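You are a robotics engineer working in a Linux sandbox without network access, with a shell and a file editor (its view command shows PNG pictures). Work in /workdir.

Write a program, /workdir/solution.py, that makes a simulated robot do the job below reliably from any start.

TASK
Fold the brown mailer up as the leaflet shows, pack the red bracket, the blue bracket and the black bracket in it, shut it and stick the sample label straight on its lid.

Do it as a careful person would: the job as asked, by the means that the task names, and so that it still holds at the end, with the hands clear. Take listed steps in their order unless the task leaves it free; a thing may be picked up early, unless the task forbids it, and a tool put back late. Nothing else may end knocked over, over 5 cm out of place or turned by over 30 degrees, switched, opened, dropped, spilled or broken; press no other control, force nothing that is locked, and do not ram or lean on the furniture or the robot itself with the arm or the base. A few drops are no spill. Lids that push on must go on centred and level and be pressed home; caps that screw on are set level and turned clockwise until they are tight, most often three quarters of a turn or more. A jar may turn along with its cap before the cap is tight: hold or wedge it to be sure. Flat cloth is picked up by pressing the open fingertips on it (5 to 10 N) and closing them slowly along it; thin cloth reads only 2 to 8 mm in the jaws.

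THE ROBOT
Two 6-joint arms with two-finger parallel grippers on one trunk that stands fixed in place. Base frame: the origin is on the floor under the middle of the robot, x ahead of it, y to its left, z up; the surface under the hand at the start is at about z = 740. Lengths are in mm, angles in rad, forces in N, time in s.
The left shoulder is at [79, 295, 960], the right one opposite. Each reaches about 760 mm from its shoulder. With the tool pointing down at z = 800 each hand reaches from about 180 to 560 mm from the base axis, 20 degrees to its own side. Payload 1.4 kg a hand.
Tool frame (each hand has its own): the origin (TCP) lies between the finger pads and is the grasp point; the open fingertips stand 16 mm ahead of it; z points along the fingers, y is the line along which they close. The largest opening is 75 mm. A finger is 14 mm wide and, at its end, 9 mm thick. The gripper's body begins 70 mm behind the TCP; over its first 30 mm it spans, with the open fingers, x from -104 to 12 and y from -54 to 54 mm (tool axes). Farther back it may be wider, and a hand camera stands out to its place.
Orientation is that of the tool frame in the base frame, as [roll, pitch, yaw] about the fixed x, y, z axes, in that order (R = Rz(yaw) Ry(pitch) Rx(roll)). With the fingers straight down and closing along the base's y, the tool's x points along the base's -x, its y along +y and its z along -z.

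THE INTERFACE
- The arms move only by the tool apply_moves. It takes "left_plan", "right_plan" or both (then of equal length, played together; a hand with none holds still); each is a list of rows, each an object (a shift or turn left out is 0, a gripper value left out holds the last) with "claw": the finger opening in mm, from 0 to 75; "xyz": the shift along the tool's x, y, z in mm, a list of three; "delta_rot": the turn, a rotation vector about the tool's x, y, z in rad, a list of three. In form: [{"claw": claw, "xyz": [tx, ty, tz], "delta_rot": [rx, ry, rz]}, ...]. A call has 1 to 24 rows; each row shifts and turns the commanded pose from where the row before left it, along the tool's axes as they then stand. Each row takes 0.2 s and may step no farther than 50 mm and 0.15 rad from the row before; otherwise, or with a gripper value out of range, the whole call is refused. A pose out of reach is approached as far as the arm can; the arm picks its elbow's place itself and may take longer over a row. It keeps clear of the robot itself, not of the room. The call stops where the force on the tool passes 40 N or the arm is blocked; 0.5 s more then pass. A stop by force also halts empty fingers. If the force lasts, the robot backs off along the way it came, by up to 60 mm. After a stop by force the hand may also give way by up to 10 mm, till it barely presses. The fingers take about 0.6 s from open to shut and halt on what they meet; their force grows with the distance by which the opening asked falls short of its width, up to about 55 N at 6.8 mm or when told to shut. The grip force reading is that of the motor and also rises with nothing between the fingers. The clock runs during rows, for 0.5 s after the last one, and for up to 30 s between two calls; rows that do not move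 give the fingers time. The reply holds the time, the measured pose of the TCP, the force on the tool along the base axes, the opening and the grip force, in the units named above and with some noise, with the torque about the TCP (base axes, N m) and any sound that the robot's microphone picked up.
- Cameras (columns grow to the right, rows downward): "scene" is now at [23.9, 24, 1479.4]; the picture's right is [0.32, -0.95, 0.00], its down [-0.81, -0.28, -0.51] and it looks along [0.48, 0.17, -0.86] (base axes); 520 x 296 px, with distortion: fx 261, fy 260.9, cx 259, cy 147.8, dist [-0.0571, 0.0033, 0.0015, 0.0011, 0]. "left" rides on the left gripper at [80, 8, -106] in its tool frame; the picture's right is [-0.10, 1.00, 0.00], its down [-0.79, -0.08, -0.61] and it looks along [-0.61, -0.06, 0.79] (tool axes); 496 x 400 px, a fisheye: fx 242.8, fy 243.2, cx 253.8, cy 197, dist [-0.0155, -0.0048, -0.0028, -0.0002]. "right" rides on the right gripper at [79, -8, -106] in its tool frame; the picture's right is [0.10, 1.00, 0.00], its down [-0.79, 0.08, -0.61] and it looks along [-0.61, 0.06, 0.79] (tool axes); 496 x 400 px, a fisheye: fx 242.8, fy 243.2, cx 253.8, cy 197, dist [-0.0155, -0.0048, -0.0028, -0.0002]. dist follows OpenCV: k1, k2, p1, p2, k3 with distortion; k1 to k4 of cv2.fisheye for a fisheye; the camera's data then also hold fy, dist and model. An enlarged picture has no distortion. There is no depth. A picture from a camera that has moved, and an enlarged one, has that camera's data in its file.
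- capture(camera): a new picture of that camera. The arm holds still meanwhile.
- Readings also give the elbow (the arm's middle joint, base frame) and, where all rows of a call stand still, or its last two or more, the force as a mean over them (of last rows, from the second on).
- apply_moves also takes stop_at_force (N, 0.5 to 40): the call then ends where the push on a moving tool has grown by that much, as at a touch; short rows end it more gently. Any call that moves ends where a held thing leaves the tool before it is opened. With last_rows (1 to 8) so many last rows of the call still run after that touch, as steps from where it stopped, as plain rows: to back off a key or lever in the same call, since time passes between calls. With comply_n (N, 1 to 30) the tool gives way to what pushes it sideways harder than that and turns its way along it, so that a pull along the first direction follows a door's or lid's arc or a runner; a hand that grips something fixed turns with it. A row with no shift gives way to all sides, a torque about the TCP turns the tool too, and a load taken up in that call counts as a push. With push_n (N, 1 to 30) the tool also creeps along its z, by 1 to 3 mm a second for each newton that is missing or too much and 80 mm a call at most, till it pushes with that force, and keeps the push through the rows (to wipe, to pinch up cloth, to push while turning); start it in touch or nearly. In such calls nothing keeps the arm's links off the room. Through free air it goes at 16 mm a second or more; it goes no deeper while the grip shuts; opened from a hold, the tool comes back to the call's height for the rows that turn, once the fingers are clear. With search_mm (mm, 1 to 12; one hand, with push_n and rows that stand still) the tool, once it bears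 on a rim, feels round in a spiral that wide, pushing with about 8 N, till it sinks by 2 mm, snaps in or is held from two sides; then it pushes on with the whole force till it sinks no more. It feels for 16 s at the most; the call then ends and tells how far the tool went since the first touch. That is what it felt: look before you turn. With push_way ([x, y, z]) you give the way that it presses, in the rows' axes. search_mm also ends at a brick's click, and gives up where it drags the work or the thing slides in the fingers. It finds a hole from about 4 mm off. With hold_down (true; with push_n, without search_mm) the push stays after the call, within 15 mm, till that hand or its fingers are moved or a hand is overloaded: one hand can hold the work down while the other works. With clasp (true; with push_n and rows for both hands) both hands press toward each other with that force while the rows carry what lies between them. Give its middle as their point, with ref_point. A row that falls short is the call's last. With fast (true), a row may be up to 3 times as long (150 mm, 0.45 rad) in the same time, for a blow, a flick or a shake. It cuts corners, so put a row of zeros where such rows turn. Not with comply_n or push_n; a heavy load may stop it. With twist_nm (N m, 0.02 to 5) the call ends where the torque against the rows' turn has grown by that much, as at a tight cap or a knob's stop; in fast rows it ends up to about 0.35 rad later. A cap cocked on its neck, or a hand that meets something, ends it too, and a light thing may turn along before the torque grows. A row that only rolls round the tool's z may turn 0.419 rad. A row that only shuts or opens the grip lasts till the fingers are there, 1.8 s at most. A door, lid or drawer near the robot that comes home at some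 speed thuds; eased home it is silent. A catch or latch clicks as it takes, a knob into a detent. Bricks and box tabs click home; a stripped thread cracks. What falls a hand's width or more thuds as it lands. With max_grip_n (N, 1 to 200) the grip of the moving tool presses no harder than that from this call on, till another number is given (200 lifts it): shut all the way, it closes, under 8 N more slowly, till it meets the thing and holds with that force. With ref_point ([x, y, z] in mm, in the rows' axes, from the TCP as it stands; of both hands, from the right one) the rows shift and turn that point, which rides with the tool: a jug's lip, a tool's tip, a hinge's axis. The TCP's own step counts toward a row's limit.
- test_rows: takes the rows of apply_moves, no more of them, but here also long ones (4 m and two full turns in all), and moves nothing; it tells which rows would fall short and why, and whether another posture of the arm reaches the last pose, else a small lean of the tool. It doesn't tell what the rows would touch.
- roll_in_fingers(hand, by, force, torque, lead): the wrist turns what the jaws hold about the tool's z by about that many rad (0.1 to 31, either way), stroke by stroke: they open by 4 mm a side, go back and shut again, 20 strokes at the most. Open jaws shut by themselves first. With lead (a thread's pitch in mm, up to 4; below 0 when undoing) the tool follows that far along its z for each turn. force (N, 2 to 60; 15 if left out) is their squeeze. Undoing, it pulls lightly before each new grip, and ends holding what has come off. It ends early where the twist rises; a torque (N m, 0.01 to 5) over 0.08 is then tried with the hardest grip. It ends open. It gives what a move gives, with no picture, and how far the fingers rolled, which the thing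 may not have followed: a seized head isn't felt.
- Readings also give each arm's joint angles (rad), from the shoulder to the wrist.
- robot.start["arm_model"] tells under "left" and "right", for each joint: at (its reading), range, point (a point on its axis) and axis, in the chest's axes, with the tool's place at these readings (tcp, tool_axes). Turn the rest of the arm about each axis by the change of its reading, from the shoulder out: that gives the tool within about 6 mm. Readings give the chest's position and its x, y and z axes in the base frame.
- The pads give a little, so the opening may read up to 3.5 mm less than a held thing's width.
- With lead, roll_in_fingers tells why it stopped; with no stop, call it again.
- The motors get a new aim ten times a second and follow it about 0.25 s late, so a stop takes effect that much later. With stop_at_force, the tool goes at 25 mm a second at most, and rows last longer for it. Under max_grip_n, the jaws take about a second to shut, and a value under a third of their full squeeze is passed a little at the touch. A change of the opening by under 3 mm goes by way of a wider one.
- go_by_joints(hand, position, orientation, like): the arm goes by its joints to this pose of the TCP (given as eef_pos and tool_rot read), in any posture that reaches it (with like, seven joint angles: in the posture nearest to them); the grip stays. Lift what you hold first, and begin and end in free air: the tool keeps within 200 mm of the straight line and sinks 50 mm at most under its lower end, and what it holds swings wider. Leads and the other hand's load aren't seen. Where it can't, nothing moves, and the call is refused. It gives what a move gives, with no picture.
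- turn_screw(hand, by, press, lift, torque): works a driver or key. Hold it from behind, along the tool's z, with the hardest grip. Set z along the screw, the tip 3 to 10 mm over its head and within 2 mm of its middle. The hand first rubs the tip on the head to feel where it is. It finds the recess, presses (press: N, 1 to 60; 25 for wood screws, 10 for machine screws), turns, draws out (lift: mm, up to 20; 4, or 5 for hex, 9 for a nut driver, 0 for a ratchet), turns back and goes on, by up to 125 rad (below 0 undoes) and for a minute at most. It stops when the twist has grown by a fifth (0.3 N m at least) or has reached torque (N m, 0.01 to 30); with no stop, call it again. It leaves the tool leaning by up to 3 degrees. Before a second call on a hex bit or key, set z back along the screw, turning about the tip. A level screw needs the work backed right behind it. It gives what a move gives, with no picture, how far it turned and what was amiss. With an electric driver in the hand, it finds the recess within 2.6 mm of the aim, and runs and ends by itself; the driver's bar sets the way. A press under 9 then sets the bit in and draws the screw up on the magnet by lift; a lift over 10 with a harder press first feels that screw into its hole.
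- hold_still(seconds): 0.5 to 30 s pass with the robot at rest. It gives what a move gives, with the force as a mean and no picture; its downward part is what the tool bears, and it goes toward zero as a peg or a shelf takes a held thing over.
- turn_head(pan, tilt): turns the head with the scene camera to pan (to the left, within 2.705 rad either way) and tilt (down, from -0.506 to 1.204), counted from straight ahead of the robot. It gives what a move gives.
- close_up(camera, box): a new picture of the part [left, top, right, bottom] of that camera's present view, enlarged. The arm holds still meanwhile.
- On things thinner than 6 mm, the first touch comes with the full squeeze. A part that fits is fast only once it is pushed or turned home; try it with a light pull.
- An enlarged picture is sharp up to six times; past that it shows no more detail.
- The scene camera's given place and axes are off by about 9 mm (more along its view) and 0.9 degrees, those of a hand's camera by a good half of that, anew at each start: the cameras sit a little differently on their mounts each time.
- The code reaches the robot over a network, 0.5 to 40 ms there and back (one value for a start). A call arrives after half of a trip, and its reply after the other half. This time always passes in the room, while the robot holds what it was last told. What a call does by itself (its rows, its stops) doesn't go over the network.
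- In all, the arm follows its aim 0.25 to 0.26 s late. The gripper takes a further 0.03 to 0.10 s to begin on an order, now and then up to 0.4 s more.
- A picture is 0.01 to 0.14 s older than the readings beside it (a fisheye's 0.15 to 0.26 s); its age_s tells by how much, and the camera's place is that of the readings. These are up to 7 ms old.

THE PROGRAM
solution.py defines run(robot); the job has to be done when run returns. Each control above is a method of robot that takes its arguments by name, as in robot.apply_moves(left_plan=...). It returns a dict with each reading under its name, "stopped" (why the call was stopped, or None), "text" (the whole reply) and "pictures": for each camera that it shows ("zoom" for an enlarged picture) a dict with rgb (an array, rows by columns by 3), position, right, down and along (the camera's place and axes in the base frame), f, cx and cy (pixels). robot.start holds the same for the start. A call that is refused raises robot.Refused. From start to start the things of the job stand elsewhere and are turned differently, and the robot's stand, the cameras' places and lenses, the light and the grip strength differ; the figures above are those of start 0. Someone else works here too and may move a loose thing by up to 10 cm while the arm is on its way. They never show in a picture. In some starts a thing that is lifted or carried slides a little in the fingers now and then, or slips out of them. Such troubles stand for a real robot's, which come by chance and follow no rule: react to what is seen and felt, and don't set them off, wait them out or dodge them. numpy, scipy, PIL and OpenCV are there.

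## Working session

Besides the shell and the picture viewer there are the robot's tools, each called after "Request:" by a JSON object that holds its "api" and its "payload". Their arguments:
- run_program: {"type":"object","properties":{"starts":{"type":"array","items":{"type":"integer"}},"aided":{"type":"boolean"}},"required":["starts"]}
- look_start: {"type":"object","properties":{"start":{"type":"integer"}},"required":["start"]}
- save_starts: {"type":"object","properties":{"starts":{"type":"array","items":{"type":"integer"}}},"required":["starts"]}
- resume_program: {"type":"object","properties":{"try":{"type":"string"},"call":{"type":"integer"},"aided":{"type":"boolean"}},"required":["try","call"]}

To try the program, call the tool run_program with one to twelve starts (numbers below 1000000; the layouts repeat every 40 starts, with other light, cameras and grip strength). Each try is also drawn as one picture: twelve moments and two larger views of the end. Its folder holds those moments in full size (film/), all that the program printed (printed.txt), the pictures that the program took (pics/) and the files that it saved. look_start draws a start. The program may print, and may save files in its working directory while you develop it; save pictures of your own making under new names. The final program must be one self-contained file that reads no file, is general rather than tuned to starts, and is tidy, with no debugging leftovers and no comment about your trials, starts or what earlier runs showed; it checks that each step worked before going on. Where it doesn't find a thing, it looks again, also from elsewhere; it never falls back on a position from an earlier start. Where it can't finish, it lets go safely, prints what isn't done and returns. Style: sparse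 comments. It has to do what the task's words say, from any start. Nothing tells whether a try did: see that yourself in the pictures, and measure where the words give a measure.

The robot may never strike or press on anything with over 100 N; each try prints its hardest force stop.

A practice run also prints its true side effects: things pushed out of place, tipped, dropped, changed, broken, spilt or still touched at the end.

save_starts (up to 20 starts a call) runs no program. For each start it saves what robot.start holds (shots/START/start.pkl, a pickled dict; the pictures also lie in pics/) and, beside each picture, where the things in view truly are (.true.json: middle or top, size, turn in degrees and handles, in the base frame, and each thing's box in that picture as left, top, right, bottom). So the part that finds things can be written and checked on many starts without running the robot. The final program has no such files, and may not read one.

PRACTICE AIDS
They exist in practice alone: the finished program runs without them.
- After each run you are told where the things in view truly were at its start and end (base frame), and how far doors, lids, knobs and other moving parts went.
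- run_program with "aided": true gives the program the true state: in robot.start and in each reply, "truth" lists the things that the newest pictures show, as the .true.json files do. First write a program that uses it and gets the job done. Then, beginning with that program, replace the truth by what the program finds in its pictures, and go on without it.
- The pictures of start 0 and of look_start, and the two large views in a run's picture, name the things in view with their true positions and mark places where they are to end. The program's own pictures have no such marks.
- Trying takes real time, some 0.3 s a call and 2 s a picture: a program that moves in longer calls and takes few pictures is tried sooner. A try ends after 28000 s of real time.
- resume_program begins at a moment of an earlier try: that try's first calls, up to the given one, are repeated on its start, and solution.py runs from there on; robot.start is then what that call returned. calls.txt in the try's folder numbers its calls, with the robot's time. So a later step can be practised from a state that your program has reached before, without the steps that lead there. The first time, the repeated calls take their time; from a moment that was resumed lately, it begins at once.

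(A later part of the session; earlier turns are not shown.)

```bash
cd /workdir; cat lg.py; cat tr.sh; for s in 43 65; do python3 lg.py 135:$s | cut -c1-210 | tail -32; done
```

```text
import sys,re
run=sys.argv[1]; a=int(sys.argv[2]) if len(sys.argv)>2 else 0; b=int(sys.argv[3]) if len(sys.argv)>3 else 99999
out='';n=0;last=None;rep=0
for l in open('runs/%s/log.txt'%(run if '_' in run else run.replace(':','_start'))):
    m=re.search(r'[#\[](\d+)',l); n=int(m[1]) if m and ('#' in l or l.strip().startswith('[')) else n
    if not a<=n<=b or 'held thing left' in l or l.startswith('gauge'): continue
    top=not l.startswith(' '); l=re.sub(r' +',' ',l.strip())
    for x,y in (('While trying to','WTT'),(r'stopped in row \d+ ',''),('the force on the tool passed its limit at 40 N.*','40N'),('; the commanded pose.*',''),(r'hand out of reach: row [\d, ]+\(row \d+: ',''),('the arm would meet the other arm','meet'),(r' \(1 is at the shoulder\)',''),(r'; short by ([\d.]+) mm.*',r' \1'),('leant on something, up to','leant'),('the ','')): l=re.sub(x,y,l)
    if l.startswith('['):
        key=re.sub(r'[\d.]+','',l)
        if key==last and 'click' not in l: rep+=1; continue
        last=key
    if l.startswith('ERR'):
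        key=re.sub(r'[\d.]+','',l)
        if key==globals().get('le'): continue
        le=key
    if l.startswith('#') and not re.search('=|tilt',l) and int(re.search(r' d(\d+)',l)[1])<10: continue
    if rep: out+='(x%d)'%(rep+1); rep=0
    out+=('\n' if top else '; ')+l[:130]
print('==',run,out)
awk -v a=$2 -v b=$3 '{n=substr($1,2)+0} n>=a && n<=b' runs/$1/trace.txt | sed 's/\[ */[/g; s/\. */ /g; s/ \]/]/g; s/-0\([] ]\)/0\1/g; s/ d0 t0//; s/  */ /g' | cut -c1-130
== 135:43 
lift_front #82 112s; #102 front=6
lift_front #102 140s; #131 (496 246 33) d9 front=13
lift_front #131 175s
lift_front #161 213s
lift_front #189 249s; #192 front=16
lift_front #217 286s; #245 (492 270 33) d6 front=28
lift_front #245 327s; place (380 280 -120) 13 ['-12'] 5s; #266 (442 247 1) d10 front=49
set_front #269 396s; place (380 305 -130) 14 [] 1s; #288 (401 293 -114) d28; #306 (387 313 -131) d11; #334 (392 314 -133) d7 front=85 lfe=-6 lbe=3 rfe=-6
set_back #334 566s; place (420 330 -150) 9 [] 2s; #384 (489 269 -151) d8 back=86 lo=3 lbe=-7 rbe=-12 rw=-8
tuck_ears lef #384 669s; place (340 280 -100) 12 ['-60', '-99'] 101s; #387 lbe=-11; #398 back=81; #417 lfe=88; #421 lw=3; #429 lbe=85
raise_flap lef #438 896s; place (360 205 -130) 20 ['-99'] 50s; haul left room 3; #452 (340 210 -129) d20; ERR#452 lfe:89/68; #455 lfe=90; #466 back=79; in pin
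WTT raise left flap: right hand has no free way; withdraw #466; #470 lt=-6 li=5 lfe=68
raise_flap lef #473 1021s; place stay 7 ['-111'] 8s; in pin
WTT raise left flap: right hand has no free way; withdraw #473; #477 lt=-9 li=9 rt=-4
raise_flap lef #480 1058s; place (440 230 -90) 12 ['-1'] 67s; #495 (440 235 -89) d5 ri=4; #498 tuck=3; #516 lt=36 li=12; #530 front=79 lo=38 lt=23 li=5 lfe=74; #538 lfe=83
close_side lef #538 1261s; place (420 155 -100) 13 [] 48s; #592 (415 162 -97) d8 front=85 back=86 rt=-1; [597] right forearm leant 4 N; #608 (408 160 -93) d13 back=83 lo=46 lt=35 lbe=82; #624 back=86 li=2 lfe=8
tuck_ears rig #654 1541s; place (400 130 -120) 16 ['-18', '-99'] 27s; tuck_ear right room 3; #688 rfe=84; tuck_ear right room 3; [700] right arm would meet robot's body 8.0; #702 (405 133 -116) d10 lw=0 rfe=66 
raise_flap rig #712 1746s; place (420 180 -100) 11 ['7'] 11s; #729 tuck=-0; curl right room 0; #747 rt=8 ri=-2; ERR#747 rw:36/51; curl right room 0; #761 ro=5 rt=34 ri=7; #776 ro=37 rt=28 ri=-3 rfe=80; #785 bac
close_side rig #785 1941s; place (380 105 -80) 10 [] 18s; #789 rbe=78; #813 (385 103 -78) d4 rbe=82; #831 lw=-3 ro=49 rt=24 rbe=87; #834 tuck=-3; #871 (389 103 -78) d4 ro=91 rt=81 ri=101; ERR#871 rw:50/88 rfe:8
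GAVE UP mailer doesn't lie on bench as it should
== 135:65 
lift_front #82 119s
lift_front #103 147s; #123 front=4
lift_front #123 173s
lift_front #151 207s; #180 (445 174 -15) d6 front=7
lift_front #180 243s; #209 (448 184 -15) d10 front=11 rfe=3
lift_front #209 281s
lift_front #237 321s; #265 (451 194 -15) d4 front=26
lift_front #265 368s; place (380 280 -130) 24 ['18'] 4s; #284 (392 254 -119) d27 front=47 lbe=3; #287 lfe=3 rw=-3
set_front #287 446s; place (380 205 -130) 24 [] 1s; #290 rfe=-0; #305 (390 201 -131) d11; #309 lo=3; #332 front=86 lfe=-8 rfe=-9
set_back #332 559s; place (380 280 -130) 18 [] 5s; #381 back=85 lbe=-10 rbe=-12 rw=-12
tuck_ears lef #381 663s; place (360 130 -110) 12 ['12', '7'] 43s; #395 rfe=-6; #414 front=82 lfe=83; #417 lw=3; #425 back=75 tuck=3 lfe=79 lbe=83; #434 lfe=75
raise_flap lef #434 847s; place (380 130 -110) 21 ['13'] 9s; #456 lt=32 li=15; #470 front=78 lo=40 lt=16 li=8 lfe=81; #479 li=6
close_side lef #479 968s; place (380 130 -110) 13 [] 3s; #483 lbe=80; #517 front=86 back=86; #535 (372 130 -106) d11 back=79 tuck=-1 lo=46 lt=42 li=-4 lw=11 rw=-17; #545 back=87 lt=40 lw=14; #581 (374 126 -104)
close_side lef #590 1212s; place (380 130 -110) 13 [] 2s; #610 rw=-11; #629 (376 133 -107) d9 front=96 back=86 rw=-15; ERR#629 lt:16/33 front:96/75 li:82/66; #645 front=86 back=79 lt=27 li=74 lw=37; #655 lt=30;
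close_side lef #700 1469s; place (380 105 -120) 13 [] 8s; #715 lfe=86; in pin
WTT roll left wall over: right hand has no free way; withdraw #715; #719 lt=14 li=92 lfe=90 ri=-4; ERR#719 lt:14/36 lfe:90/83 li:92/70
close_side lef #722 1541s; carry right room 4; carry right room -1; #757 rt=3; place (420 105 -90) 14 [] 106s; #762 lfe=93 lbe=83; #777 li=89 lbe=80; #795 front=86 lt=17 li=93 lfe=96; ERR#795 lt:17/40 li:93/72;
close_side lef #870 1896s; place stay 16 [] 2s; #873 lw=81; ERR#873 lfe:99/83; #891 back=74 lo=53 lw=72; ERR#891 lt:20/37 li:88/73; #907 back=82 lo=57 lw=80; #922 back=77 lo=53 lt=22 lw=77; #956 (433 102 -92) d
GAVE UP mailer doesn't lie on bench as it should
```

```bash
cd /workdir; python3 lg.py 135:43 785 2000 | tr ';' '\n' | cut -c1-150 | tr '\n' ';'; echo; tail -5 runs/135_start43/calls.txt | cut -c1-200; ls runs/135_start43; bash tr.sh 135_start43 860 900
```

```text
== 135:43 ; #785 back=83 rw=51;close_side rig #785 1941s; place (380 105 -80) 10 [] 18s; #789 rbe=78; #813 (385 103 -78) d4 rbe=82; #831 lw=-3 ro=49 rt=24 rbe=87; #834 tuck=-3; #871 (389 103 -78) d4 ro=91 rt=81 ri=101; ERR#871 rw:50/88 rfe:81/90; #877 (380 100 -81) d12 rt=72 ri=97 rfe=84; ERR#877 rw:50/83; #883 (395 93 -89) d28 tilt8 lid=-5 lt=76 li=96 ro=81 rt=65 ri=95 rfe=82; ERR#883 rw:50/80 rfe:82/90 ro:81/90 pose(388 87 -93); [886] heard: click, click; #898 tilt10 ro=90 rt=80 ri=100 rfe=90 rbe=90; ERR#898 rw:50/71 lid:-5/8 pose(348 -247 -111) 9views;GAVE UP mailer doesn't lie on bench as it should;
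894 1711.9 s capture
895 1712.0 s capture
896 1719.2 s close_up
897 1719.2 s capture
898 1719.3 s capture
calls.txt
film
film.png
log.txt
obs.pkl
pics
printed.txt
s102.state
s131.state
s161.state
s189.state
s217.state
s245.state
s269.state
s334.state
s384.state
s438.state
s473.state
s480.state
s538.state
s654.state
s712.state
s785.state
s82.state
solution.py
trace.txt
#860 m r [92 0 28] err [-1 -6 -5] [-1 0 -1] w12 9/12 g7 F5 
#861 m r [92 -1 24] err [1 -8 7] [-1 -1 -1] w13 0/12 g9 F14 
#862 m r [93 2 12] err [6 -4 -3] [0 -2 -1] w24 4/24 g0 F2 
#863 m r [92 2 12] err [1 -4 0] [0 -1 -1] w12 7/11 g16 F2 
#864 m r [93 3 12] err [6 -3 -4] [0 -2 -1] w23 9/24 g0 F1 
#865 m r [95 -1 27] err [8 -7 -6] [-1 -2 -1] w23 9/24 g0 F2 
#866 m r [92 0 30] err [-1 -6 -3] [-1 0 -1] w13 0/12 g5 F4 
#867 m r [95 0 24] err [4 -6 7] [-1 -1 -1] w13 3/12 g8 F15 
#868 m r [93 2 15] err [6 -5 0] [0 -2 -1] w23 9/24 g0 F1 
#869 m r [79 -18 86] err [1 -1 -2] [1 -1 -1] w60 1/60 g0 F4 
#872 m l [-91 -31 22] err [4 -4 2] [0 -1 -1] w8 9/6 g32 F4 
#873 g l [-91 -31 23] err [4 -3 3] [0 -1 -1] w29 8/30 g0 F1 
#874 m l [-90 -42 84] err [5 -2 5] [0 -1 -2] w29 8/30 g0 F2 
#879 m r [83 -7 64] err [-7 -1 0] [0 1 0] w0 0/0 g39 F15 
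#880 m r [91 -10 93] err [1 -4 -2] [0 0 -1] w0 0/0 g39 F5 
#885 m r [97 -10 51] err [7 -4 -14] [-1 -1 -1] w0 0/0 g39 F11 d0 t8
#886 m r [93 -6 94] err [3 0 -1] [0 0 -1] w0 0/0 g39 F3 d0 t8
```

```bash
cd /workdir; cat exp/aid.py; cat exp/dev.py | head -150
```

```text
NAMES={'front wall':'front','back wall':'back','lid':'lid','tuck':'tuck','tuck flap':'tuck','lid tuck':'tuck'}
for _s in SIDES: NAMES.update({_s+' outer wall':_s+' outer',_s+' wall top':_s+' top',_s+' inner wall':_s+' inner',_s+' front ear':_s+' front ear',_s+' back ear':_s+' back ear',_s+' lid wing':_s+' wing'})
MINE=MINE+('Watch',)
def pz(T): return '(%.0f %.0f %.0f)'%(*T[:2,3],np.degrees(yaw_of(T)))
def sh(n): return ''.join(w[0] for w in n.split()) if ' ' in n else n
def tpose(t,z=TABLE): return flat(*t['centre'][:2],rad(t['yaw']),z)
_look=Watch.look
def _look2(self,camera,points=None,pad=8):
    v=_look(self,camera,points,pad); v.truth=getattr(self.rig,'truth',[]); v.arms={h:(a.pose,a.q.copy(),a.width) for h,a in self.rig.arms.items()}
    return v
Watch.look=_look2
def record(self,kind,views,**more):
    out=[dict(png=cv2.imencode('.png',v.pic['rgb'][...,::-1])[1].tobytes(),pic={k:x for k,x in v.pic.items() if k!='rgb'},cam=v.cam,camera=v.camera,tone=self.rig.eyes[v.camera].tone,robot=v.robot,truth=v.truth) for v in views]
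    with open('obs.pkl','ab') as f: pickle.dump(dict(kind=kind,call=self.rig.ncalls,views=out,blocks=dict(self.bench.blocks),front=self.bench.front,gauge=getattr(self,'gauge',None),locked=list(self.locked),packed=list(self.packed),step=getattr(self,'step',''),**more),f)
def true_box(self,views):
    ang=dict(getattr(self,'true',self.box).angles); pose=None; tilt=0; seen=set()
    for v in views:
        for t in v.truth:
            n=t['name'].replace('brown mailer ','')
            if 'now' in t and n in NAMES: ang[NAMES[n]]=t['now']; seen.add(NAMES[n])
            if t['name']=='brown mailer': pose=tpose(t); tilt=t['tilt']
    if pose is None: pose=self.box.pose
    else:
        if not hasattr(self,'gauge'): self.gauge=self.box.pose@inv(pose); print('gauge',at(self.gauge,pose[:3,3])-pose[:3,3],np.degrees(yaw_of(self.gauge)).round(1))
        pose=self.gauge@pose
    for n in ang:
        if n not in seen and self.doubt.get(n,0)>6: ang[n]=self.box.angles[n]
    b=Box(pose,ang); b.tilt=tilt; b.seen=seen
    return b
def telling(self,old,new,hand):
    d=distances(new.pose,old.pose); s=' '.join('%s=%.0f'%(sh(k),v) for k,v in new.angles.items() if abs(v-getattr(self,'said',{}).get(k,0))>2.5)
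    self.said=dict(getattr(self,'said',{}),**{k:v for k,v in new.angles.items() if abs(v-getattr(self,'said',{}).get(k,0))>2.5})
    if s or d>4: print('   #%d'%self.rig.ncalls,(pz(new.pose)+' d%.0f'%d if d>4 else ''),'tilt%d'%new.tilt if new.tilt>2 else '',s)
def _observe(self,hand=None):
    views=self.views(hand); more=[]; b=true_box(self,views)
    for n in [n for n,d in self.doubt.items() if d>6][:4]:
        if n not in b.seen:
            x,y,z=b.cloud([n]).mean(0); self.rig.call('turn_head',pan=float(np.arctan2(y,x)),tilt=float(min(1.2,np.arctan2(1479-z,np.hypot(x,y)-30))))
            more.append(self.look('scene')); b=true_box(self,views+more)
    if more: self.rig.call('turn_head',pan=0.1,tilt=1.035)
    record(self,'box',views,hand=hand,prior=(self.box.pose,dict(self.box.angles),dict(self.doubt)),true=(b.pose,b.angles,b.seen,b.tilt))
    telling(self,self.box,b,hand); self.true=b; self.box=Box(b.pose,b.angles); self.doubt={n:d for n,d in self.doubt.items() if n not in b.seen and d<24}
_real=Watch.observe
def _observe_un(self,hand=None):
    seen=[]; old,doubt=self.box,dict(self.doubt); self.look=lambda *b:(seen.append(Watch.look(self,*b)),seen[-1])[1]
    try: _real(self,hand)
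    finally:
        del self.look
        new=self.box; new.tilt=0; err=''
        if any(v.truth for v in seen):
            self.box=old; b=self.true=true_box(self,seen); self.box=new; new.tilt=b.tilt
            err=' '.join('%s:%.0f/%.0f'%(sh(k),new.angles[k],b.angles[k]) for k in b.seen if abs(new.angles[k]-b.angles[k])>(7 if k.split()[-1] not in ('top','inner') else 14) and not (k.split()[0] in self.locked and 'wing' not in k))
            if distances(new.pose,b.pose)>6: err+=' pose%s'%pz(b.pose)
            record(self,'box',seen,hand=hand,prior=(old.pose,dict(old.angles),doubt),true=(b.pose,b.angles,b.seen,b.tilt))
        else: record(self,'box',seen,hand=hand,prior=(old.pose,dict(old.angles),doubt),true=(new.pose,new.angles,set(),0))
        telling(self,old,new,hand)
        if err or len(seen)>3: print('   ERR#%d'%self.rig.ncalls,err,'%dviews'%len(seen) if len(seen)>3 else '')
Watch.observe=_observe_un if globals().get('UNAIDED') else _observe
_lol=Watch.label_on_lid
def _lol2(self):
    p=_lol(self); print('   label',None if p is None else '%s %.1f'%(p[:2,3].round(),np.degrees(wrap(yaw_of(p),np.pi)))); return p
Watch.label_on_lid=_lol2
_approach=Job.approach
def _approach2(self,make,mate=None,look=None):
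    import traceback
    f=traceback.extract_stack()[-2].name
    try: w=_approach(self,make,mate,look)
    except Failed: print('   in',f); raise
    if w.room<4: print('   %s %s room %.0f'%(f,w.hand,w.room))
    return w
Job.approach=_approach2
_fp=Job.find_place
def _fp2(self,works,wishes=()):
    t=time.time(); p=_fp(self,works,wishes)
    print('   place',pz(p) if distances(p,self.box.pose)>1 else 'stay','%.0f'%self.rate(self.bench,works,p[None],-12)[0],['%.0f'%self.rate(self.bench,[w],p[None],-12)[0] for w in wishes],'%.0fs'%(time.time()-t)); return p
Job.find_place=_fp2
_pending=Job.pending
def _pending2(self):
    what,step=_pending(self); self.step=(getattr(step,'func',step).__name__ if step else 'end'); self.nstep=getattr(self,'nstep',0)+1
    self.rig.last=None; dump(self,'s%d'%self.rig.ncalls,0)
    print('%s #%d %.0fs'%(self.step+''.join(' '+a[:3] for a in getattr(step,'args',())),self.rig.ncalls,time.time()-T0))
    if self.step in STOP or self.nfail>=MAXFAIL or self.nstep>STEPS or time.time()-T0>globals().get("TMAX",9e9): raise SystemExit
    return what,step
Job.pending=_pending2
_wd=Job.withdraw; Job.nfail=0
def _wd2(self):
    self.nfail+=1; print('   withdraw #%d'%self.rig.ncalls); self.rig.look('scene',zoom_box(self.rig,self.box.cloud(),30)); _wd(self)
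Job.withdraw=_wd2
for _n in ('sight_bracket','sight_label'):
    def _w(self,*a,_f=getattr(Watch,_n),_n=_n):
        seen=[]; self.look=lambda *b: (seen.append(Watch.look(self,*b)),seen[-1])[1]
        try: p=_f(self,*a)
        finally: del self.look
        record(self,_n,seen,args=a,found=p); r=p
        if p is not None and _n=='sight_bracket':
            if p[1]: print('   lies',a[0])
            p=p[0]
        name=a[0]+' bracket' if _n=='sight_bracket' else 'sample label'; t=[t for t in seen[0].truth if t['name']==name]
        if p is None: print('   no',name,'in',seen[0].camera)
        elif t and hasattr(self,'gauge'):
            e=inv(self.gauge@tpose(t[0],p[2,3]))@p; a=np.degrees(wrap(yaw_of(e),np.pi))
            if np.abs(e[:2,3]).max()>5 or abs(a)>10: print('   %s in %s off'%(name,seen[0].camera),e[:2,3].round(),a.round())
        return r
    setattr(Watch,_n,_w)
import sys,io
STEPS=globals().get('STEPS',99)
STOP=globals().get('STOP',()); MAXFAIL=globals().get('MAXFAIL',2)
def run(robot):
    global T0,print; T0=time.time()
    import builtins; print=lambda *a,**k: builtins.print(*a,**dict(dict(file=open('log.txt','a')),**k))
    try:
        if 'STATE' in globals():
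            jobs=[undump(zlib.decompress(base64.b64decode(S)),robot) for S in STATE]
            job=min(jobs,key=lambda j:sum(np.abs(j.rig[h].q-np.array(robot.start[h+'_joint angles'])[JOINTS]).sum() for h in HANDS)); job.nfail=job.nstep=0; job.rig.ncalls0=job.rig.ncalls
            if 'prepare' in globals(): prepare(job)
        else:
            ROBOT[0]=robot; job=Job(robot); job.get_ready(); job.observe()
            if 'prepare' in globals(): prepare(job)
        job.work()
    except SystemExit: pass
    except Failed as e: print('GAVE UP',e)
    except Exception:
        import traceback; print(traceback.format_exc())
def fine(job,names):
    import traceback
    f=Rig.go
    def go(self,hand,legs,step=6.0,turn=0.07,rest=1):
        st=[x.name for x in traceback.extract_stack()]
        if isinstance(legs,list) and any(n in st for n in names) and 'approach' not in st:
            for k,l in enumerate(legs): f(self,hand,l,step,turn,rest*(k==len(legs)-1))
        else: f(self,hand,legs,step,turn,rest)
    Rig.go=go
def trace(job,names,cams=None,tag=''):
    "prints after every move of these Job methods"
    import traceback
    for fn in ('move','grip','wait'):
        def w(self,*a,_f=getattr(Rig,fn),_fn=fn,**k):
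            r=_f(self,*a,**k); st=[f for f in traceback.extract_stack() if f.name in names]
            if st and not any(f.name in ('travel','approach') for f in traceback.extract_stack()):
                hs=[h for h in k if h in HANDS]+[h for h in HANDS if (_fn=='grip' and a[0]==h)] or [getattr(job,'lasthand','left')]; h=job.lasthand=hs[0]; A=self[h]; n=self.ncalls
                b=job.box
                if any(f.name in globals().get('SEEN',()) for f in traceback.extract_stack()): b=job.true=true_box(job,[job.look(h)])
                B=inv(b.pose); e=rotvec((B@A.pose)[:3,:3]@(B@A.aim)[:3,:3].T)
                print('#%d %s'%(n,_fn[0]),h[0],at(B@A.pose,TIP).round(),'err',(at(B@A.pose,TIP)-at(B@A.aim,TIP)).round(),np.degrees(e).round(),'w%.1f/%.0f g%.0f F%.0f'%(A.width,A.claw,A.squeeze,np.linalg.norm(A.force)),
                      ' '.join('%s=%.0f'%(sh(k),b.angles[k]) for k in WATCHED if k in getattr(b,'seen',[]) and abs(b.angles[k])>2.5),'d%.0f t%d'%(distances(b.pose,job.box.pose),getattr(b,'tilt',0)),file=open('trace.txt','a'))
            return r
        setattr(Rig,fn,w)
Job.troubles=property(lambda self:(Failed,self.rig.robot.Refused))
import pickle, base64, zlib, time
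np.set_printoptions(suppress=True,linewidth=200,precision=2)
_call=Rig.call
def _counted(self,name,**a):
    self.ncalls=getattr(self,'ncalls',0)+1
    r=_call(self,name,**a)
    odd=[l for l in r['text'].split('\n') if not l.startswith(('clock','left_','right_','chest','head pan','taken','stops so far')) and 'joints allow' not in l and 'times; it has' not in l]
    if odd or r['stopped']: print('  [%d]'%self.ncalls,' | '.join(odd).replace('; the commanded pose is now the measured one','').replace(', approached as far as the arm can','')[:200])
    if 'truth' in r: self.truth=r['truth']
    return r
Rig.call=_counted
def dump(obj,name,calls):
    class P(pickle.Pickler):
        def persistent_id(s,o):
            if o is ROBOT[0]: return 'robot'
            if isinstance(o,type) and o.__name__ in MINE: return o.__name__
    with open(name+'.state','wb') as f: P(f).dump(obj)
def undump(data,robot):
    import io
    class U(pickle.Unpickler):
        def persistent_load(s,k): return robot if k=='robot' else globals()[k]
    ROBOT[0]=robot
    return U(io.BytesIO(data)).load()
ROBOT=[object()]; MINE=('Rig','Arm','Eye','Box','Bench','Job','View')
```

```bash
cd /workdir; cat tmp/v.py | head -30; ls runs/135_start43/pics | tail -22 | tr '\n' ' '; python3 tmp/v.py 135_start43 3 1.0 871 877 883 888 ; python3 -c "
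from PIL import Image; print(Image.open('tmp/m.png').size)"
```

```text
exec(open('/workdir/exp/off.py').read())
import sys
run=sys.argv[1]; cols=int(sys.argv[2]); scale=float(sys.argv[3]); ims=[]
O=obs(run)
for a in sys.argv[4:]:
    c,_,cams=a.partition(':')
    o=min(O,key=lambda o:abs(o['call']-int(c)))
    for d in o['views']:
        if not cams or d['camera'][0] in cams:
            im=mkview(d).pic['rgb']; f=min(1,520/im.shape[1],400/im.shape[0]); im=cv2.resize(im,None,fx=f,fy=f,interpolation=cv2.INTER_AREA); cv2.putText(im,str(o['call']),(4,16),0,0.6,(255,0,0),2); ims.append(im)
sheet(ims,cols,scale)
945_zoom.json 945_zoom.png 946_right.json 946_right.png 953_zoom.json 953_zoom.png 954_left.json 954_left.png 955_right.json 955_right.png 956_zoom.json 956_zoom.png 957_left.json 957_left.png 958_right.json 958_right.png 959_zoom.json 959_zoom.png 960_left.json 960_left.png 961_right.json 961_right.png (1560, 1200)
```

View /workdir/tmp/m.png

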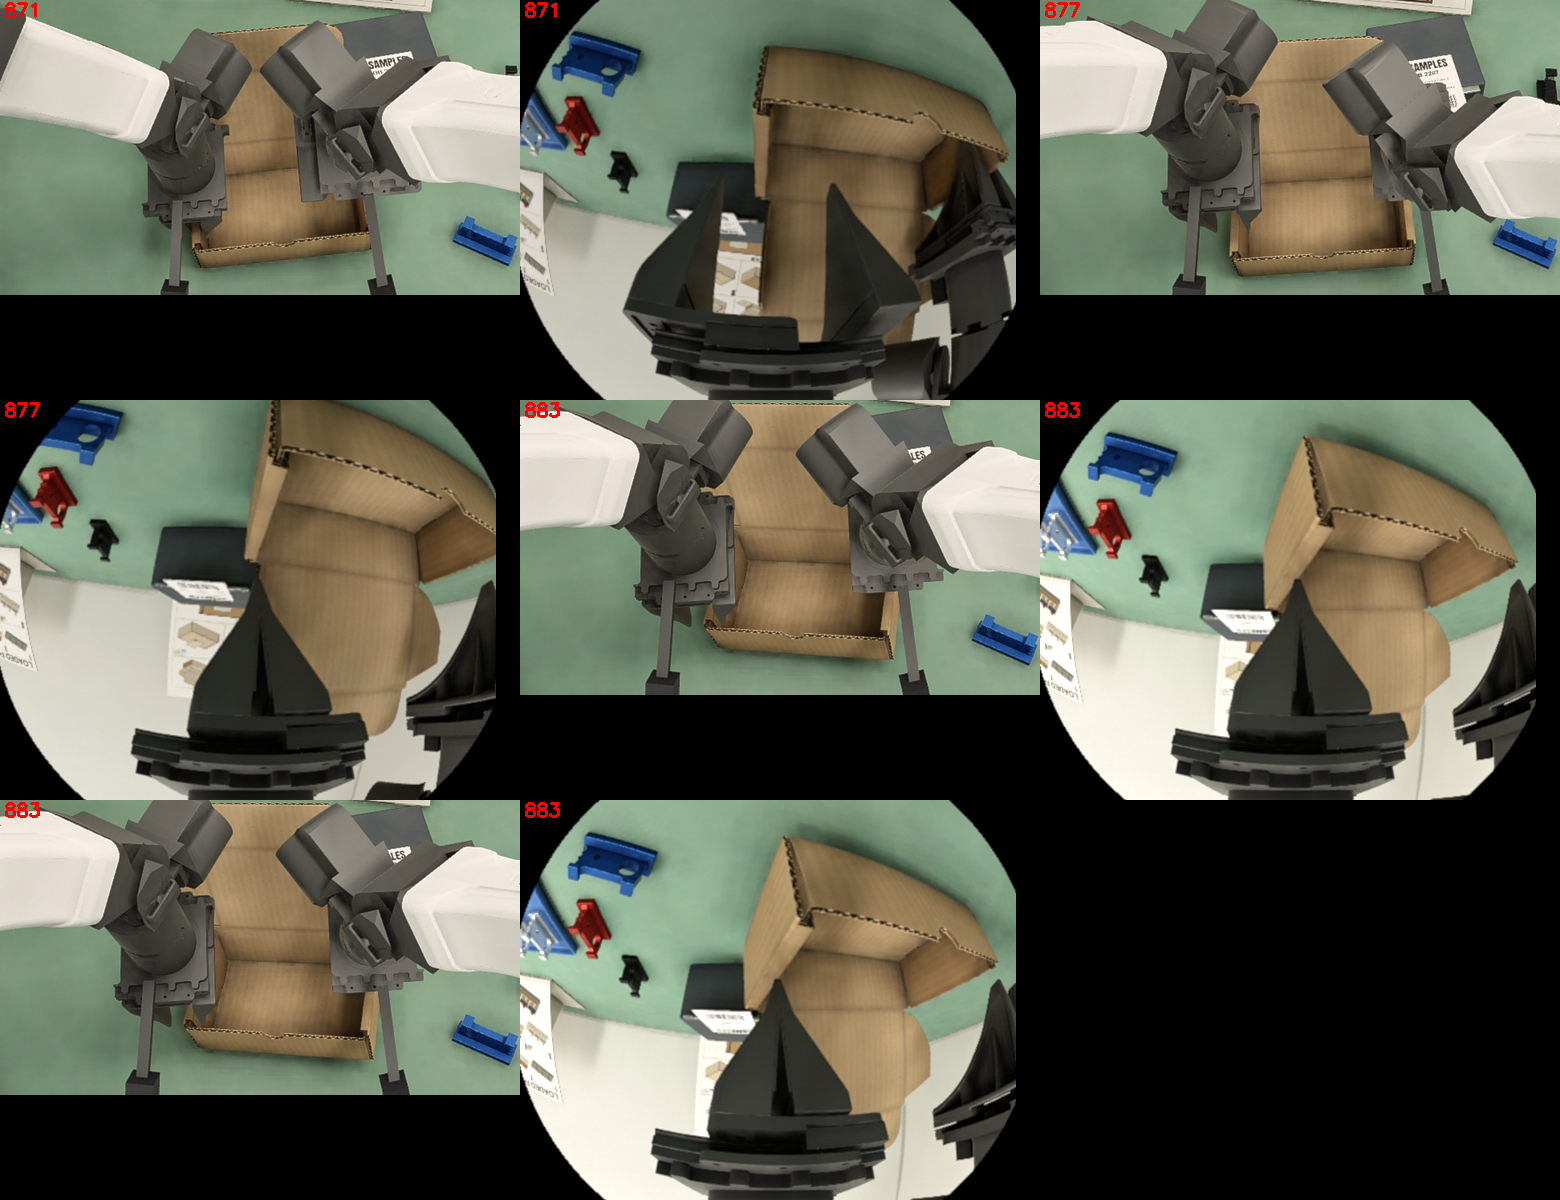

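```bash
cd /workdir; python3 lg.py 135:48 | grep -n close_side | head -1 | cut -c1-700; python3 lg.py 135:57 | grep close_side | cut -c1-500; cat src/c_box.py | sed -n 1,75p; grep -n "def hand_points" -B22 -A14 src/f_plan.py; grep -n "def strive" -A22 src/b_rig.py
```

```text
12:close_side lef #421 889s; place stay 9 [] 2s; #441 front=87 back=88; #459 front=84 back=82 lid=-3 tuck=-3 lo=49 lt=38 lw=8; #473 front=87 back=89 lw=11; #508 (425 154 -77) d9 front=84 back=85 lt=43 li=57 lbe=84; #516 lw=14
close_side lef #400 870s; place stay 10 [] 2s; #420 back=83 lbe=81; #442 lo=52 lt=45; #458 (536 109 -68) d6 front=85 back=87; [483] heard: click, click; #486 (540 107 -67) d5 lo=89 lt=69 li=111 lbe=84; ERR#486 li:111/94 lt:69/86; #494 (537 105 -68) d4 lt=80 li=100 lfe=90 lbe=90
close_side rig #622 1464s; place stay 15 [] 1s; #625 lw=3; #634 rbe=94; #656 ro=49 rt=42 rfe=83; #659 lid=3 rfe=86; [678] heard: click, click; #681 ro=90 rt=72 ri=110; #690 rt=80 ri=100 rfe=90 rbe=90


# ---------------------------------------------------------------- the mailer

CARD = 3.0
MID = CARD / 2
WALL_X, WALL_Y, EAR_X, WING_X = 93.4, 56.6, 90.2, 82.6
TOP_X, INNER_X, END_X = 151.4, 158.2, 213.8
LID_Y, TUCK_Y, END_Y = 114.5, 224.6, 277.0
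SIDES = {"left": -1, "right": 1}


def both(half):
    return np.array(half + [(-x, y) for x, y in half[::-1] if x], float)


class Panel:
    """One stiff piece of the blank. Its frame sits on its crease, with x pointing across it and z inward."""

    def __init__(self, parent, origin, bearing, outline):
        self.parent = parent
        self.seat = flat(*origin, rad(bearing), MID)
        outline = np.array(outline, float)
        area = np.sum(outline[:, 0] * np.roll(outline[:, 1], -1) - outline[:, 1] * np.roll(outline[:, 0], -1))
        outline = outline if area > 0 else outline[::-1]
        self.outline = at(inv(self.seat), np.c_[outline, np.full(len(outline), MID)])
        self.length = self.outline[:, 0].max()
        corners = self.outline[:, :2].astype(np.float32)
        grid = np.mgrid[8:self.length:14, -98:99:14].reshape(2, -1).T
        inside = [p for p in grid if cv2.pointPolygonTest(corners, tuple(map(float, p)), True) > 3]
        rim = [a + (b - a) * s for a, b in zip(corners, np.roll(corners, -1, 0))
               for s in np.arange(0, 1, 1 / np.ceil(np.linalg.norm(b - a) / 8))]
        self.points = np.pad(np.array(rim + inside), ((0, 0), (0, 1)))
        self.rim = self.points[:len(rim)]


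def cut_panels():
    notch = [(0, -103.3), (5.5, -104.8), (9.5, -108.8), (11, -114.3)]
    ear = vec((90.2, 60), (138, 60), (142, 64), (142, 96.8), (117.5, 110.8), (90.2, 112.5))
    wing = vec((82.6, 117.7), (92.3, 119.2), (102.6, 125.6), (114.7, 138.7), (130.8, 164.3), (130.8, 201.2),
               (82.6, 217.6))
    tuck = [(77.1, TUCK_Y), (77.1, 253), (76.1, 260.7), (72.2, 268.4), (64.7, 274.5), (54.5, END_Y)]
    inner = [(53.9, INNER_X), (50.8, END_X), (41, END_X), (39.5, 216.5), (20, 216.5), (18.5, END_X)]
    panels = {
        "base": Panel(None, (0, 0), 0, both([(WALL_X, -WALL_Y), (WALL_X, WALL_Y)])),
        "front": Panel("base", (0, -WALL_Y), -90, both(notch + [(EAR_X, -114.3), (EAR_X, -WALL_Y)])),
        "back": Panel("base", (0, WALL_Y), 90, both([(EAR_X, WALL_Y), (EAR_X, LID_Y)])),
        "lid": Panel("back", (0, LID_Y), 90, both([(WING_X, LID_Y), (WING_X, TUCK_Y)])),
        "tuck": Panel("lid", (0, TUCK_Y), 90, both(tuck))}
    for side, s in SIDES.items():
        bearing = 90 - 90 * s
        for name, parent, x, half in (("outer", "base", WALL_X, [(58.2, WALL_X), (58.2, TOP_X)]),
                                      ("top", side + " outer", TOP_X, [(53.9, TOP_X), (53.9, INNER_X)]),
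                                      ("inner", side + " top", INNER_X, inner)):
            panels[side + " " + name] = Panel(parent, (s * x, 0), bearing, both(half)[:, ::-1] * (s, 1))
        panels[side + " front ear"] = Panel("front", (s * EAR_X, -80), bearing, ear * (s, -1))
        panels[side + " back ear"] = Panel("back", (s * EAR_X, 80), bearing, ear * (s, 1))
        panels[side + " wing"] = Panel("lid", (s * WING_X, 182), bearing, wing * (s, 1))
    return panels


PANELS = cut_panels()


def chain(name):
    """A panel and all that hang on it."""
    names = [name]
    for child, panel in PANELS.items():
        if panel.parent in names:
            names.append(child)
    return names


def folded(degrees):
    return stack(tipped(-Y, degrees), 0 * X)
31-BODY = [Block((-58, -92, 10, -44, 44), (-70, -104, 12, -54, 54), (-126, -102, 11, -56, 56)),
32-        Block((-96, 0, 100, -28, 28), (-140, 0, 108, -28, 28)),
33-        Block((-120, -80, -8, -36, 36), (-205, -84, -4, -40, 40))]
34-
35-# Balls (x, y, z, radius) that stand for the hand, the two wrist links and the forearm.
36-BALLS = [vec(*b) for b in (
37-    [(-6, -3, -77, 19), (-66, 6, -68, 11), (-98, -35, -100, 8), (-100, 35, -98, 6), (-50, -35, -97, 9),
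38-     (-44, 39, -99, 9), (-18, -54, -113, 6), (-12, 35, -97, 8), (-44, 4, -146, 34), (91, 0, -124, 10), (39, 2, -124, 4)],
39-    [(-2, 0, 2, 38), (66, 0, -9, 39)],
40-    [(0, -28, 13, 35), (2, 31, 12, 33), (68, 0, 83, 37), (-29, 0, 37, 9)],
41-    [(-53, 0, 0, 32), (-121, 0, 0, 29), (-178, 0, 8, 54), (-250, 0, 0, 42)])]
42-RADII = np.concatenate(BALLS)[:, 3]
43-GUARDS = np.r_[RADII[:-2], 78, 96]  # the robot keeps the other arm farther from an elbow
44-LINKS = slice(len(BALLS[0]), None)
45-NOTHING = np.zeros((0, 3))
46-
47-
48-def spread(poses, points):
49-    """Where points of the tool are at each of a stack of poses."""
50-    return points @ poses[..., :3, :3].swapaxes(-1, -2) + poses[..., None, :3, 3]
51-
52-
53:def hand_points(claw):
54-    finger = np.concatenate([b.points for b in FINGER]) + Y * claw / 2
55-    return np.concatenate([finger, finger * (1, -1, 1)] + [b.points for b in BODY])
56-
57-
58-def balls(arm, poses):
59-    q = arm.ik(inv(arm.shoulder(arm.error)) @ poses)
60-    bearing, pitch, fore = -arm.side * q[..., 0], q[..., 1:4].sum(-1), q[..., 1:3].sum(-1) - CROOK
61-    out = np.stack([np.cos(bearing), np.sin(bearing), 0 * bearing], -1)
62-    pivot = np.cross(Z, out)
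63-    link = np.sin(pitch)[..., None] * out + np.cos(pitch)[..., None] * Z
64-    along = np.sin(fore)[..., None] * out + np.cos(fore)[..., None] * Z
65-    swing = np.cross(link, pivot)
66-    x, y, z, p = np.moveaxis(poses[..., :3, :], -1, 0)
67-    wrist = p + WRIST[0] * x + WRIST[2] * z
126:    def strive(self, hand, legs, *pace, **more):
127-        """As go, for legs that bear on something. Tells whether the arm got through."""
128-        try:
129-            self.go(hand, legs, *pace, **more)
130-        except Stopped:
131-            return False
132-        return True
133-
134-    def press(self, hand, leg, *pace, **more):
135-        """A leg that ends in a hard push; if that stops the arm, it is tried more gently."""
136-        pose, claw, push = leg
137-        if not any(self.strive(hand, (pose, claw, push * share), *pace, **more) for share in (1, 0.7, 0.45)):
138-            raise Stopped("the %s arm is held up" % hand)
139-
140-    def settle(self, hand):
141-        """After a move through free air: allows for where the arm has come to rest."""
142-        arm = self[hand]
143-        arm.bias = np.clip(arm.bias + 0.8 * (arm.q - arm.want), -0.025, 0.025)
144-
145-    def jump(self, hand, pose):
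146-        arm = self[hand]
147-        q = arm.solve(pose)
148-        order = arm.fk(q)
```

```bash
cd /workdir; bash tr.sh 135_start48 445 508 | grep -v " r \[" | cut -c1-100; echo; bash tr.sh 135_start57 462 486 | cut -c1-100; sed -n 20,31p src/f_plan.py
```

```text
#446 m l [-105 -3 60] err [-9 2 -7] [-1 2 2] w0 0/0 g41 F6 lo=80 lt=34 ro=3 d1 t3
#448 m l [-103 -4 68] err [-7 1 -7] [-1 2 2] w0 0/0 g40 F6 lo=82 lt=34 ro=4 d1 t4
#450 m l [-102 -4 66] err [-10 0 -8] [-1 2 2] w0 0/0 g40 F8 lo=83 lt=34 ro=4 d1 t3
#452 m l [-98 -14 57] err [-6 -8 -16] [-2 2 0] w0 0/0 g41 F6 lo=91 lt=34 d3 t0
#454 m l [-99 -22 51] err [-8 -17 -21] [-4 3 0] w0 0/0 g41 F7 lo=91 lt=34 d2 t0
#456 m l [-178 -19 92] err [-1 0 0] [0 0 0] w0 0/0 g40 F9 lo=50 lt=34 d2 t0
#463 m l [-59 -89 41] err [1 -1 0] [0 0 0] w0 0/0 g40 F2 
#464 m l [-61 -64 46] err [-1 -2 1] [0 0 0] w0 0/0 g41 F2 
#465 m l [-49 -86 91] err [1 1 0] [0 0 0] w0 0/0 g40 F4 
#468 m l [-123 98 128] err [-1 2 1] [1 0 0] w0 0/0 g41 F4 
#469 m l [-117 53 132] err [1 5 -1] [1 0 0] w0 0/0 g40 F3 
#470 m l [-129 88 175] err [0 -1 -2] [0 0 0] w0 0/0 g41 F10 
#475 m l [-203 -3 48] err [1 -1 0] [0 0 0] w70 1/70 g0 F1 
#476 m l [-174 0 46] err [0 0 0] [0 0 0] w70 1/70 g0 F1 
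#477 m l [-139 0 50] err [0 -1 3] [0 0 0] w70 1/70 g0 F3 
#478 m l [-111 2 52] err [2 1 2] [0 0 0] w64 3/64 g0 F10 
#479 m l [-93 2 61] err [-1 0 0] [0 0 0] w54 1/54 g0 F3 
#480 m l [-76 3 64] err [0 2 1] [0 0 0] w52 8/52 g0 F3 
#481 m l [-74 2 61] err [1 0 3] [0 -1 1] w50 3/50 g0 F2 
#482 m l [-72 1 56] err [1 -2 2] [0 0 0] w50 3/50 g0 F5 
#483 m l [-71 3 47] err [2 -1 1] [0 -1 0] w47 5/47 g0 F5 
#484 m l [-74 5 38] err [1 -1 0] [0 0 0] w41 1/41 g1 F5 
#485 m l [-80 7 32] err [1 1 4] [0 0 0] w30 9/31 g1 F7 
#486 m l [-82 9 25] err [2 3 8] [1 0 0] w24 5/24 g4 F9 
#487 m l [-90 9 24] err [1 3 12] [1 0 -1] w11 9/11 g10 F13 
#488 m l [-85 11 24] err [2 5 9] [1 0 0] w24 0/24 g2 F3 
#489 m l [-85 7 33] err [2 1 0] [0 -1 0] w24 0/24 g1 F3 
#491 m l [-90 7 33] err [4 1 0] [0 -1 0] w14 7/12 g1 F2 
#492 m l [-90 5 16] err [1 -1 -1] [0 0 0] w12 9/12 g4 F10 
#493 m l [-84 5 14] err [3 -1 -1] [0 -1 0] w23 5/24 g0 F2 
#494 m l [-90 5 13] err [1 -2 1] [0 -1 0] w11 0/11 g1 F4 
#495 m l [-84 7 15] err [3 1 0] [1 -1 0] w24 2/24 g0 F3 
#496 m l [-84 7 32] err [3 1 -1] [0 -1 0] w24 3/24 g1 F4 
#497 m l [-90 6 32] err [3 0 -1] [0 -1 0] w11 9/12 g1 F3 
#498 m l [-91 5 18] err [0 -2 1] [0 0 0] w12 1/12 g4 F10 
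#499 m l [-84 6 16] err [3 0 1] [0 -1 0] w24 2/24 g0 F3 
#500 m l [-90 6 15] err [1 0 2] [0 -1 0] w10 0/11 g16 F6 
#501 m l [-84 8 16] err [3 1 0] [1 -1 0] w24 0/24 g1 F2 
#502 m l [-84 7 33] err [3 1 0] [1 -1 0] w24 1/24 g1 F3 
#503 m l [-90 7 33] err [3 1 0] [0 -1 0] w12 1/12 g2 F3 
#504 m l [-91 4 16] err [0 -2 -1] [0 0 0] w12 3/12 g4 F8 
#505 m l [-84 4 13] err [3 -2 -2] [0 -1 0] w24 2/24 g0 F4 
#506 m l [-79 -16 87] err [-1 1 0] [1 0 1] w59 7/60 g0 F2 

#462 m l [-137 -2 49] err [2 -3 2] [-1 -1 0] w70 2/70 g0 F3 
#463 m l [-113 1 53] err [0 0 3] [0 0 0] w64 1/64 g0 F3 
#464 m l [-91 2 65] err [1 0 4] [0 0 0] w54 3/54 g0 F4 
#465 m l [-76 1 65] err [0 0 2] [0 -1 0] w52 1/52 g0 F2 
#466 m l [-72 1 62] err [3 -1 4] [0 -1 0] w50 3/50 g0 F3 
#467 m l [-71 0 57] err [1 -2 3] [-1 -1 0] w50 3/50 g0 F2 
#468 m l [-72 -1 50] err [1 -5 4] [-1 -1 0] w47 0/47 g0 F3 
#469 m l [-75 0 39] err [1 -5 2] [-1 -1 -1] w37 6/41 g1 F9 
#470 m l [-78 3 35] err [2 -3 7] [0 -1 0] w30 9/31 g1 F5 
#471 m l [-81 5 24] err [3 -1 8] [0 -1 -1] w23 9/24 g1 F5 
#472 m l [-85 5 26] err [7 -1 14] [0 -2 -1] w14 3/11 g28 F9 
#473 m l [-83 8 25] err [4 1 9] [0 -1 -1] w23 9/24 g0 F2 
#474 m l [-83 5 36] err [4 -1 3] [0 -1 0] w24 3/24 g1 F1 
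#475 m l [-84 4 38] err [9 -3 5] [0 -3 -1] w14 6/12 g22 F4 
#476 m l [-85 2 31] err [6 -4 14] [-1 -2 -1] w15 1/12 g26 F16 
#477 m l [-84 6 23] err [3 0 8] [0 -1 0] w24 3/24 g1 F3 
#479 m l [-88 5 22] err [3 -1 10] [0 -1 0] w11 1/11 g2 F7 
#480 m l [-90 5 19] err [-3 -2 4] [0 1 0] w24 1/24 g0 F3 
#481 m l [-89 7 39] err [-2 0 6] [1 0 0] w24 1/24 g0 F2 
#482 m l [-88 7 42] err [5 1 9] [1 -1 0] w12 2/12 g0 F1 
#483 m l [-90 3 19] err [1 -4 2] [0 0 0] w13 2/12 g6 F11 
#484 m l [-80 -17 93] err [-2 0 5] [1 1 0] w59 7/60 g0 F3 
    def distance(self, points):
        """The least gap to each of a stack of clouds, given as (x, y, z) by clouds by points."""
        low, high = self.corners.min(0) - AMPLE, self.corners.max(0) + AMPLE
        near = np.logical_and.reduce([(p > a) & (p < b) for p, a, b in zip(points, np.float32(low), np.float32(high))])
        found = np.full(near.shape, AMPLE, np.float32)
        found[near] = (self.faces[:, :3] @ points[:, near] + self.faces[:, 3:]).max(0)
        return found.min(1)


FINGER = [Block((16, -6, 8, 0, 9), (0, -22, 8, 0, 10), (-32, -56, 8, 0, 17)),
          Block((-32, -56, 8, 0, 17), (-50, -90, 8, 0, 26), (-66, -90, 8, 0, 28))]
BODY = [Block((-58, -92, 10, -44, 44), (-70, -104, 12, -54, 54), (-126, -102, 11, -56, 56)),
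```

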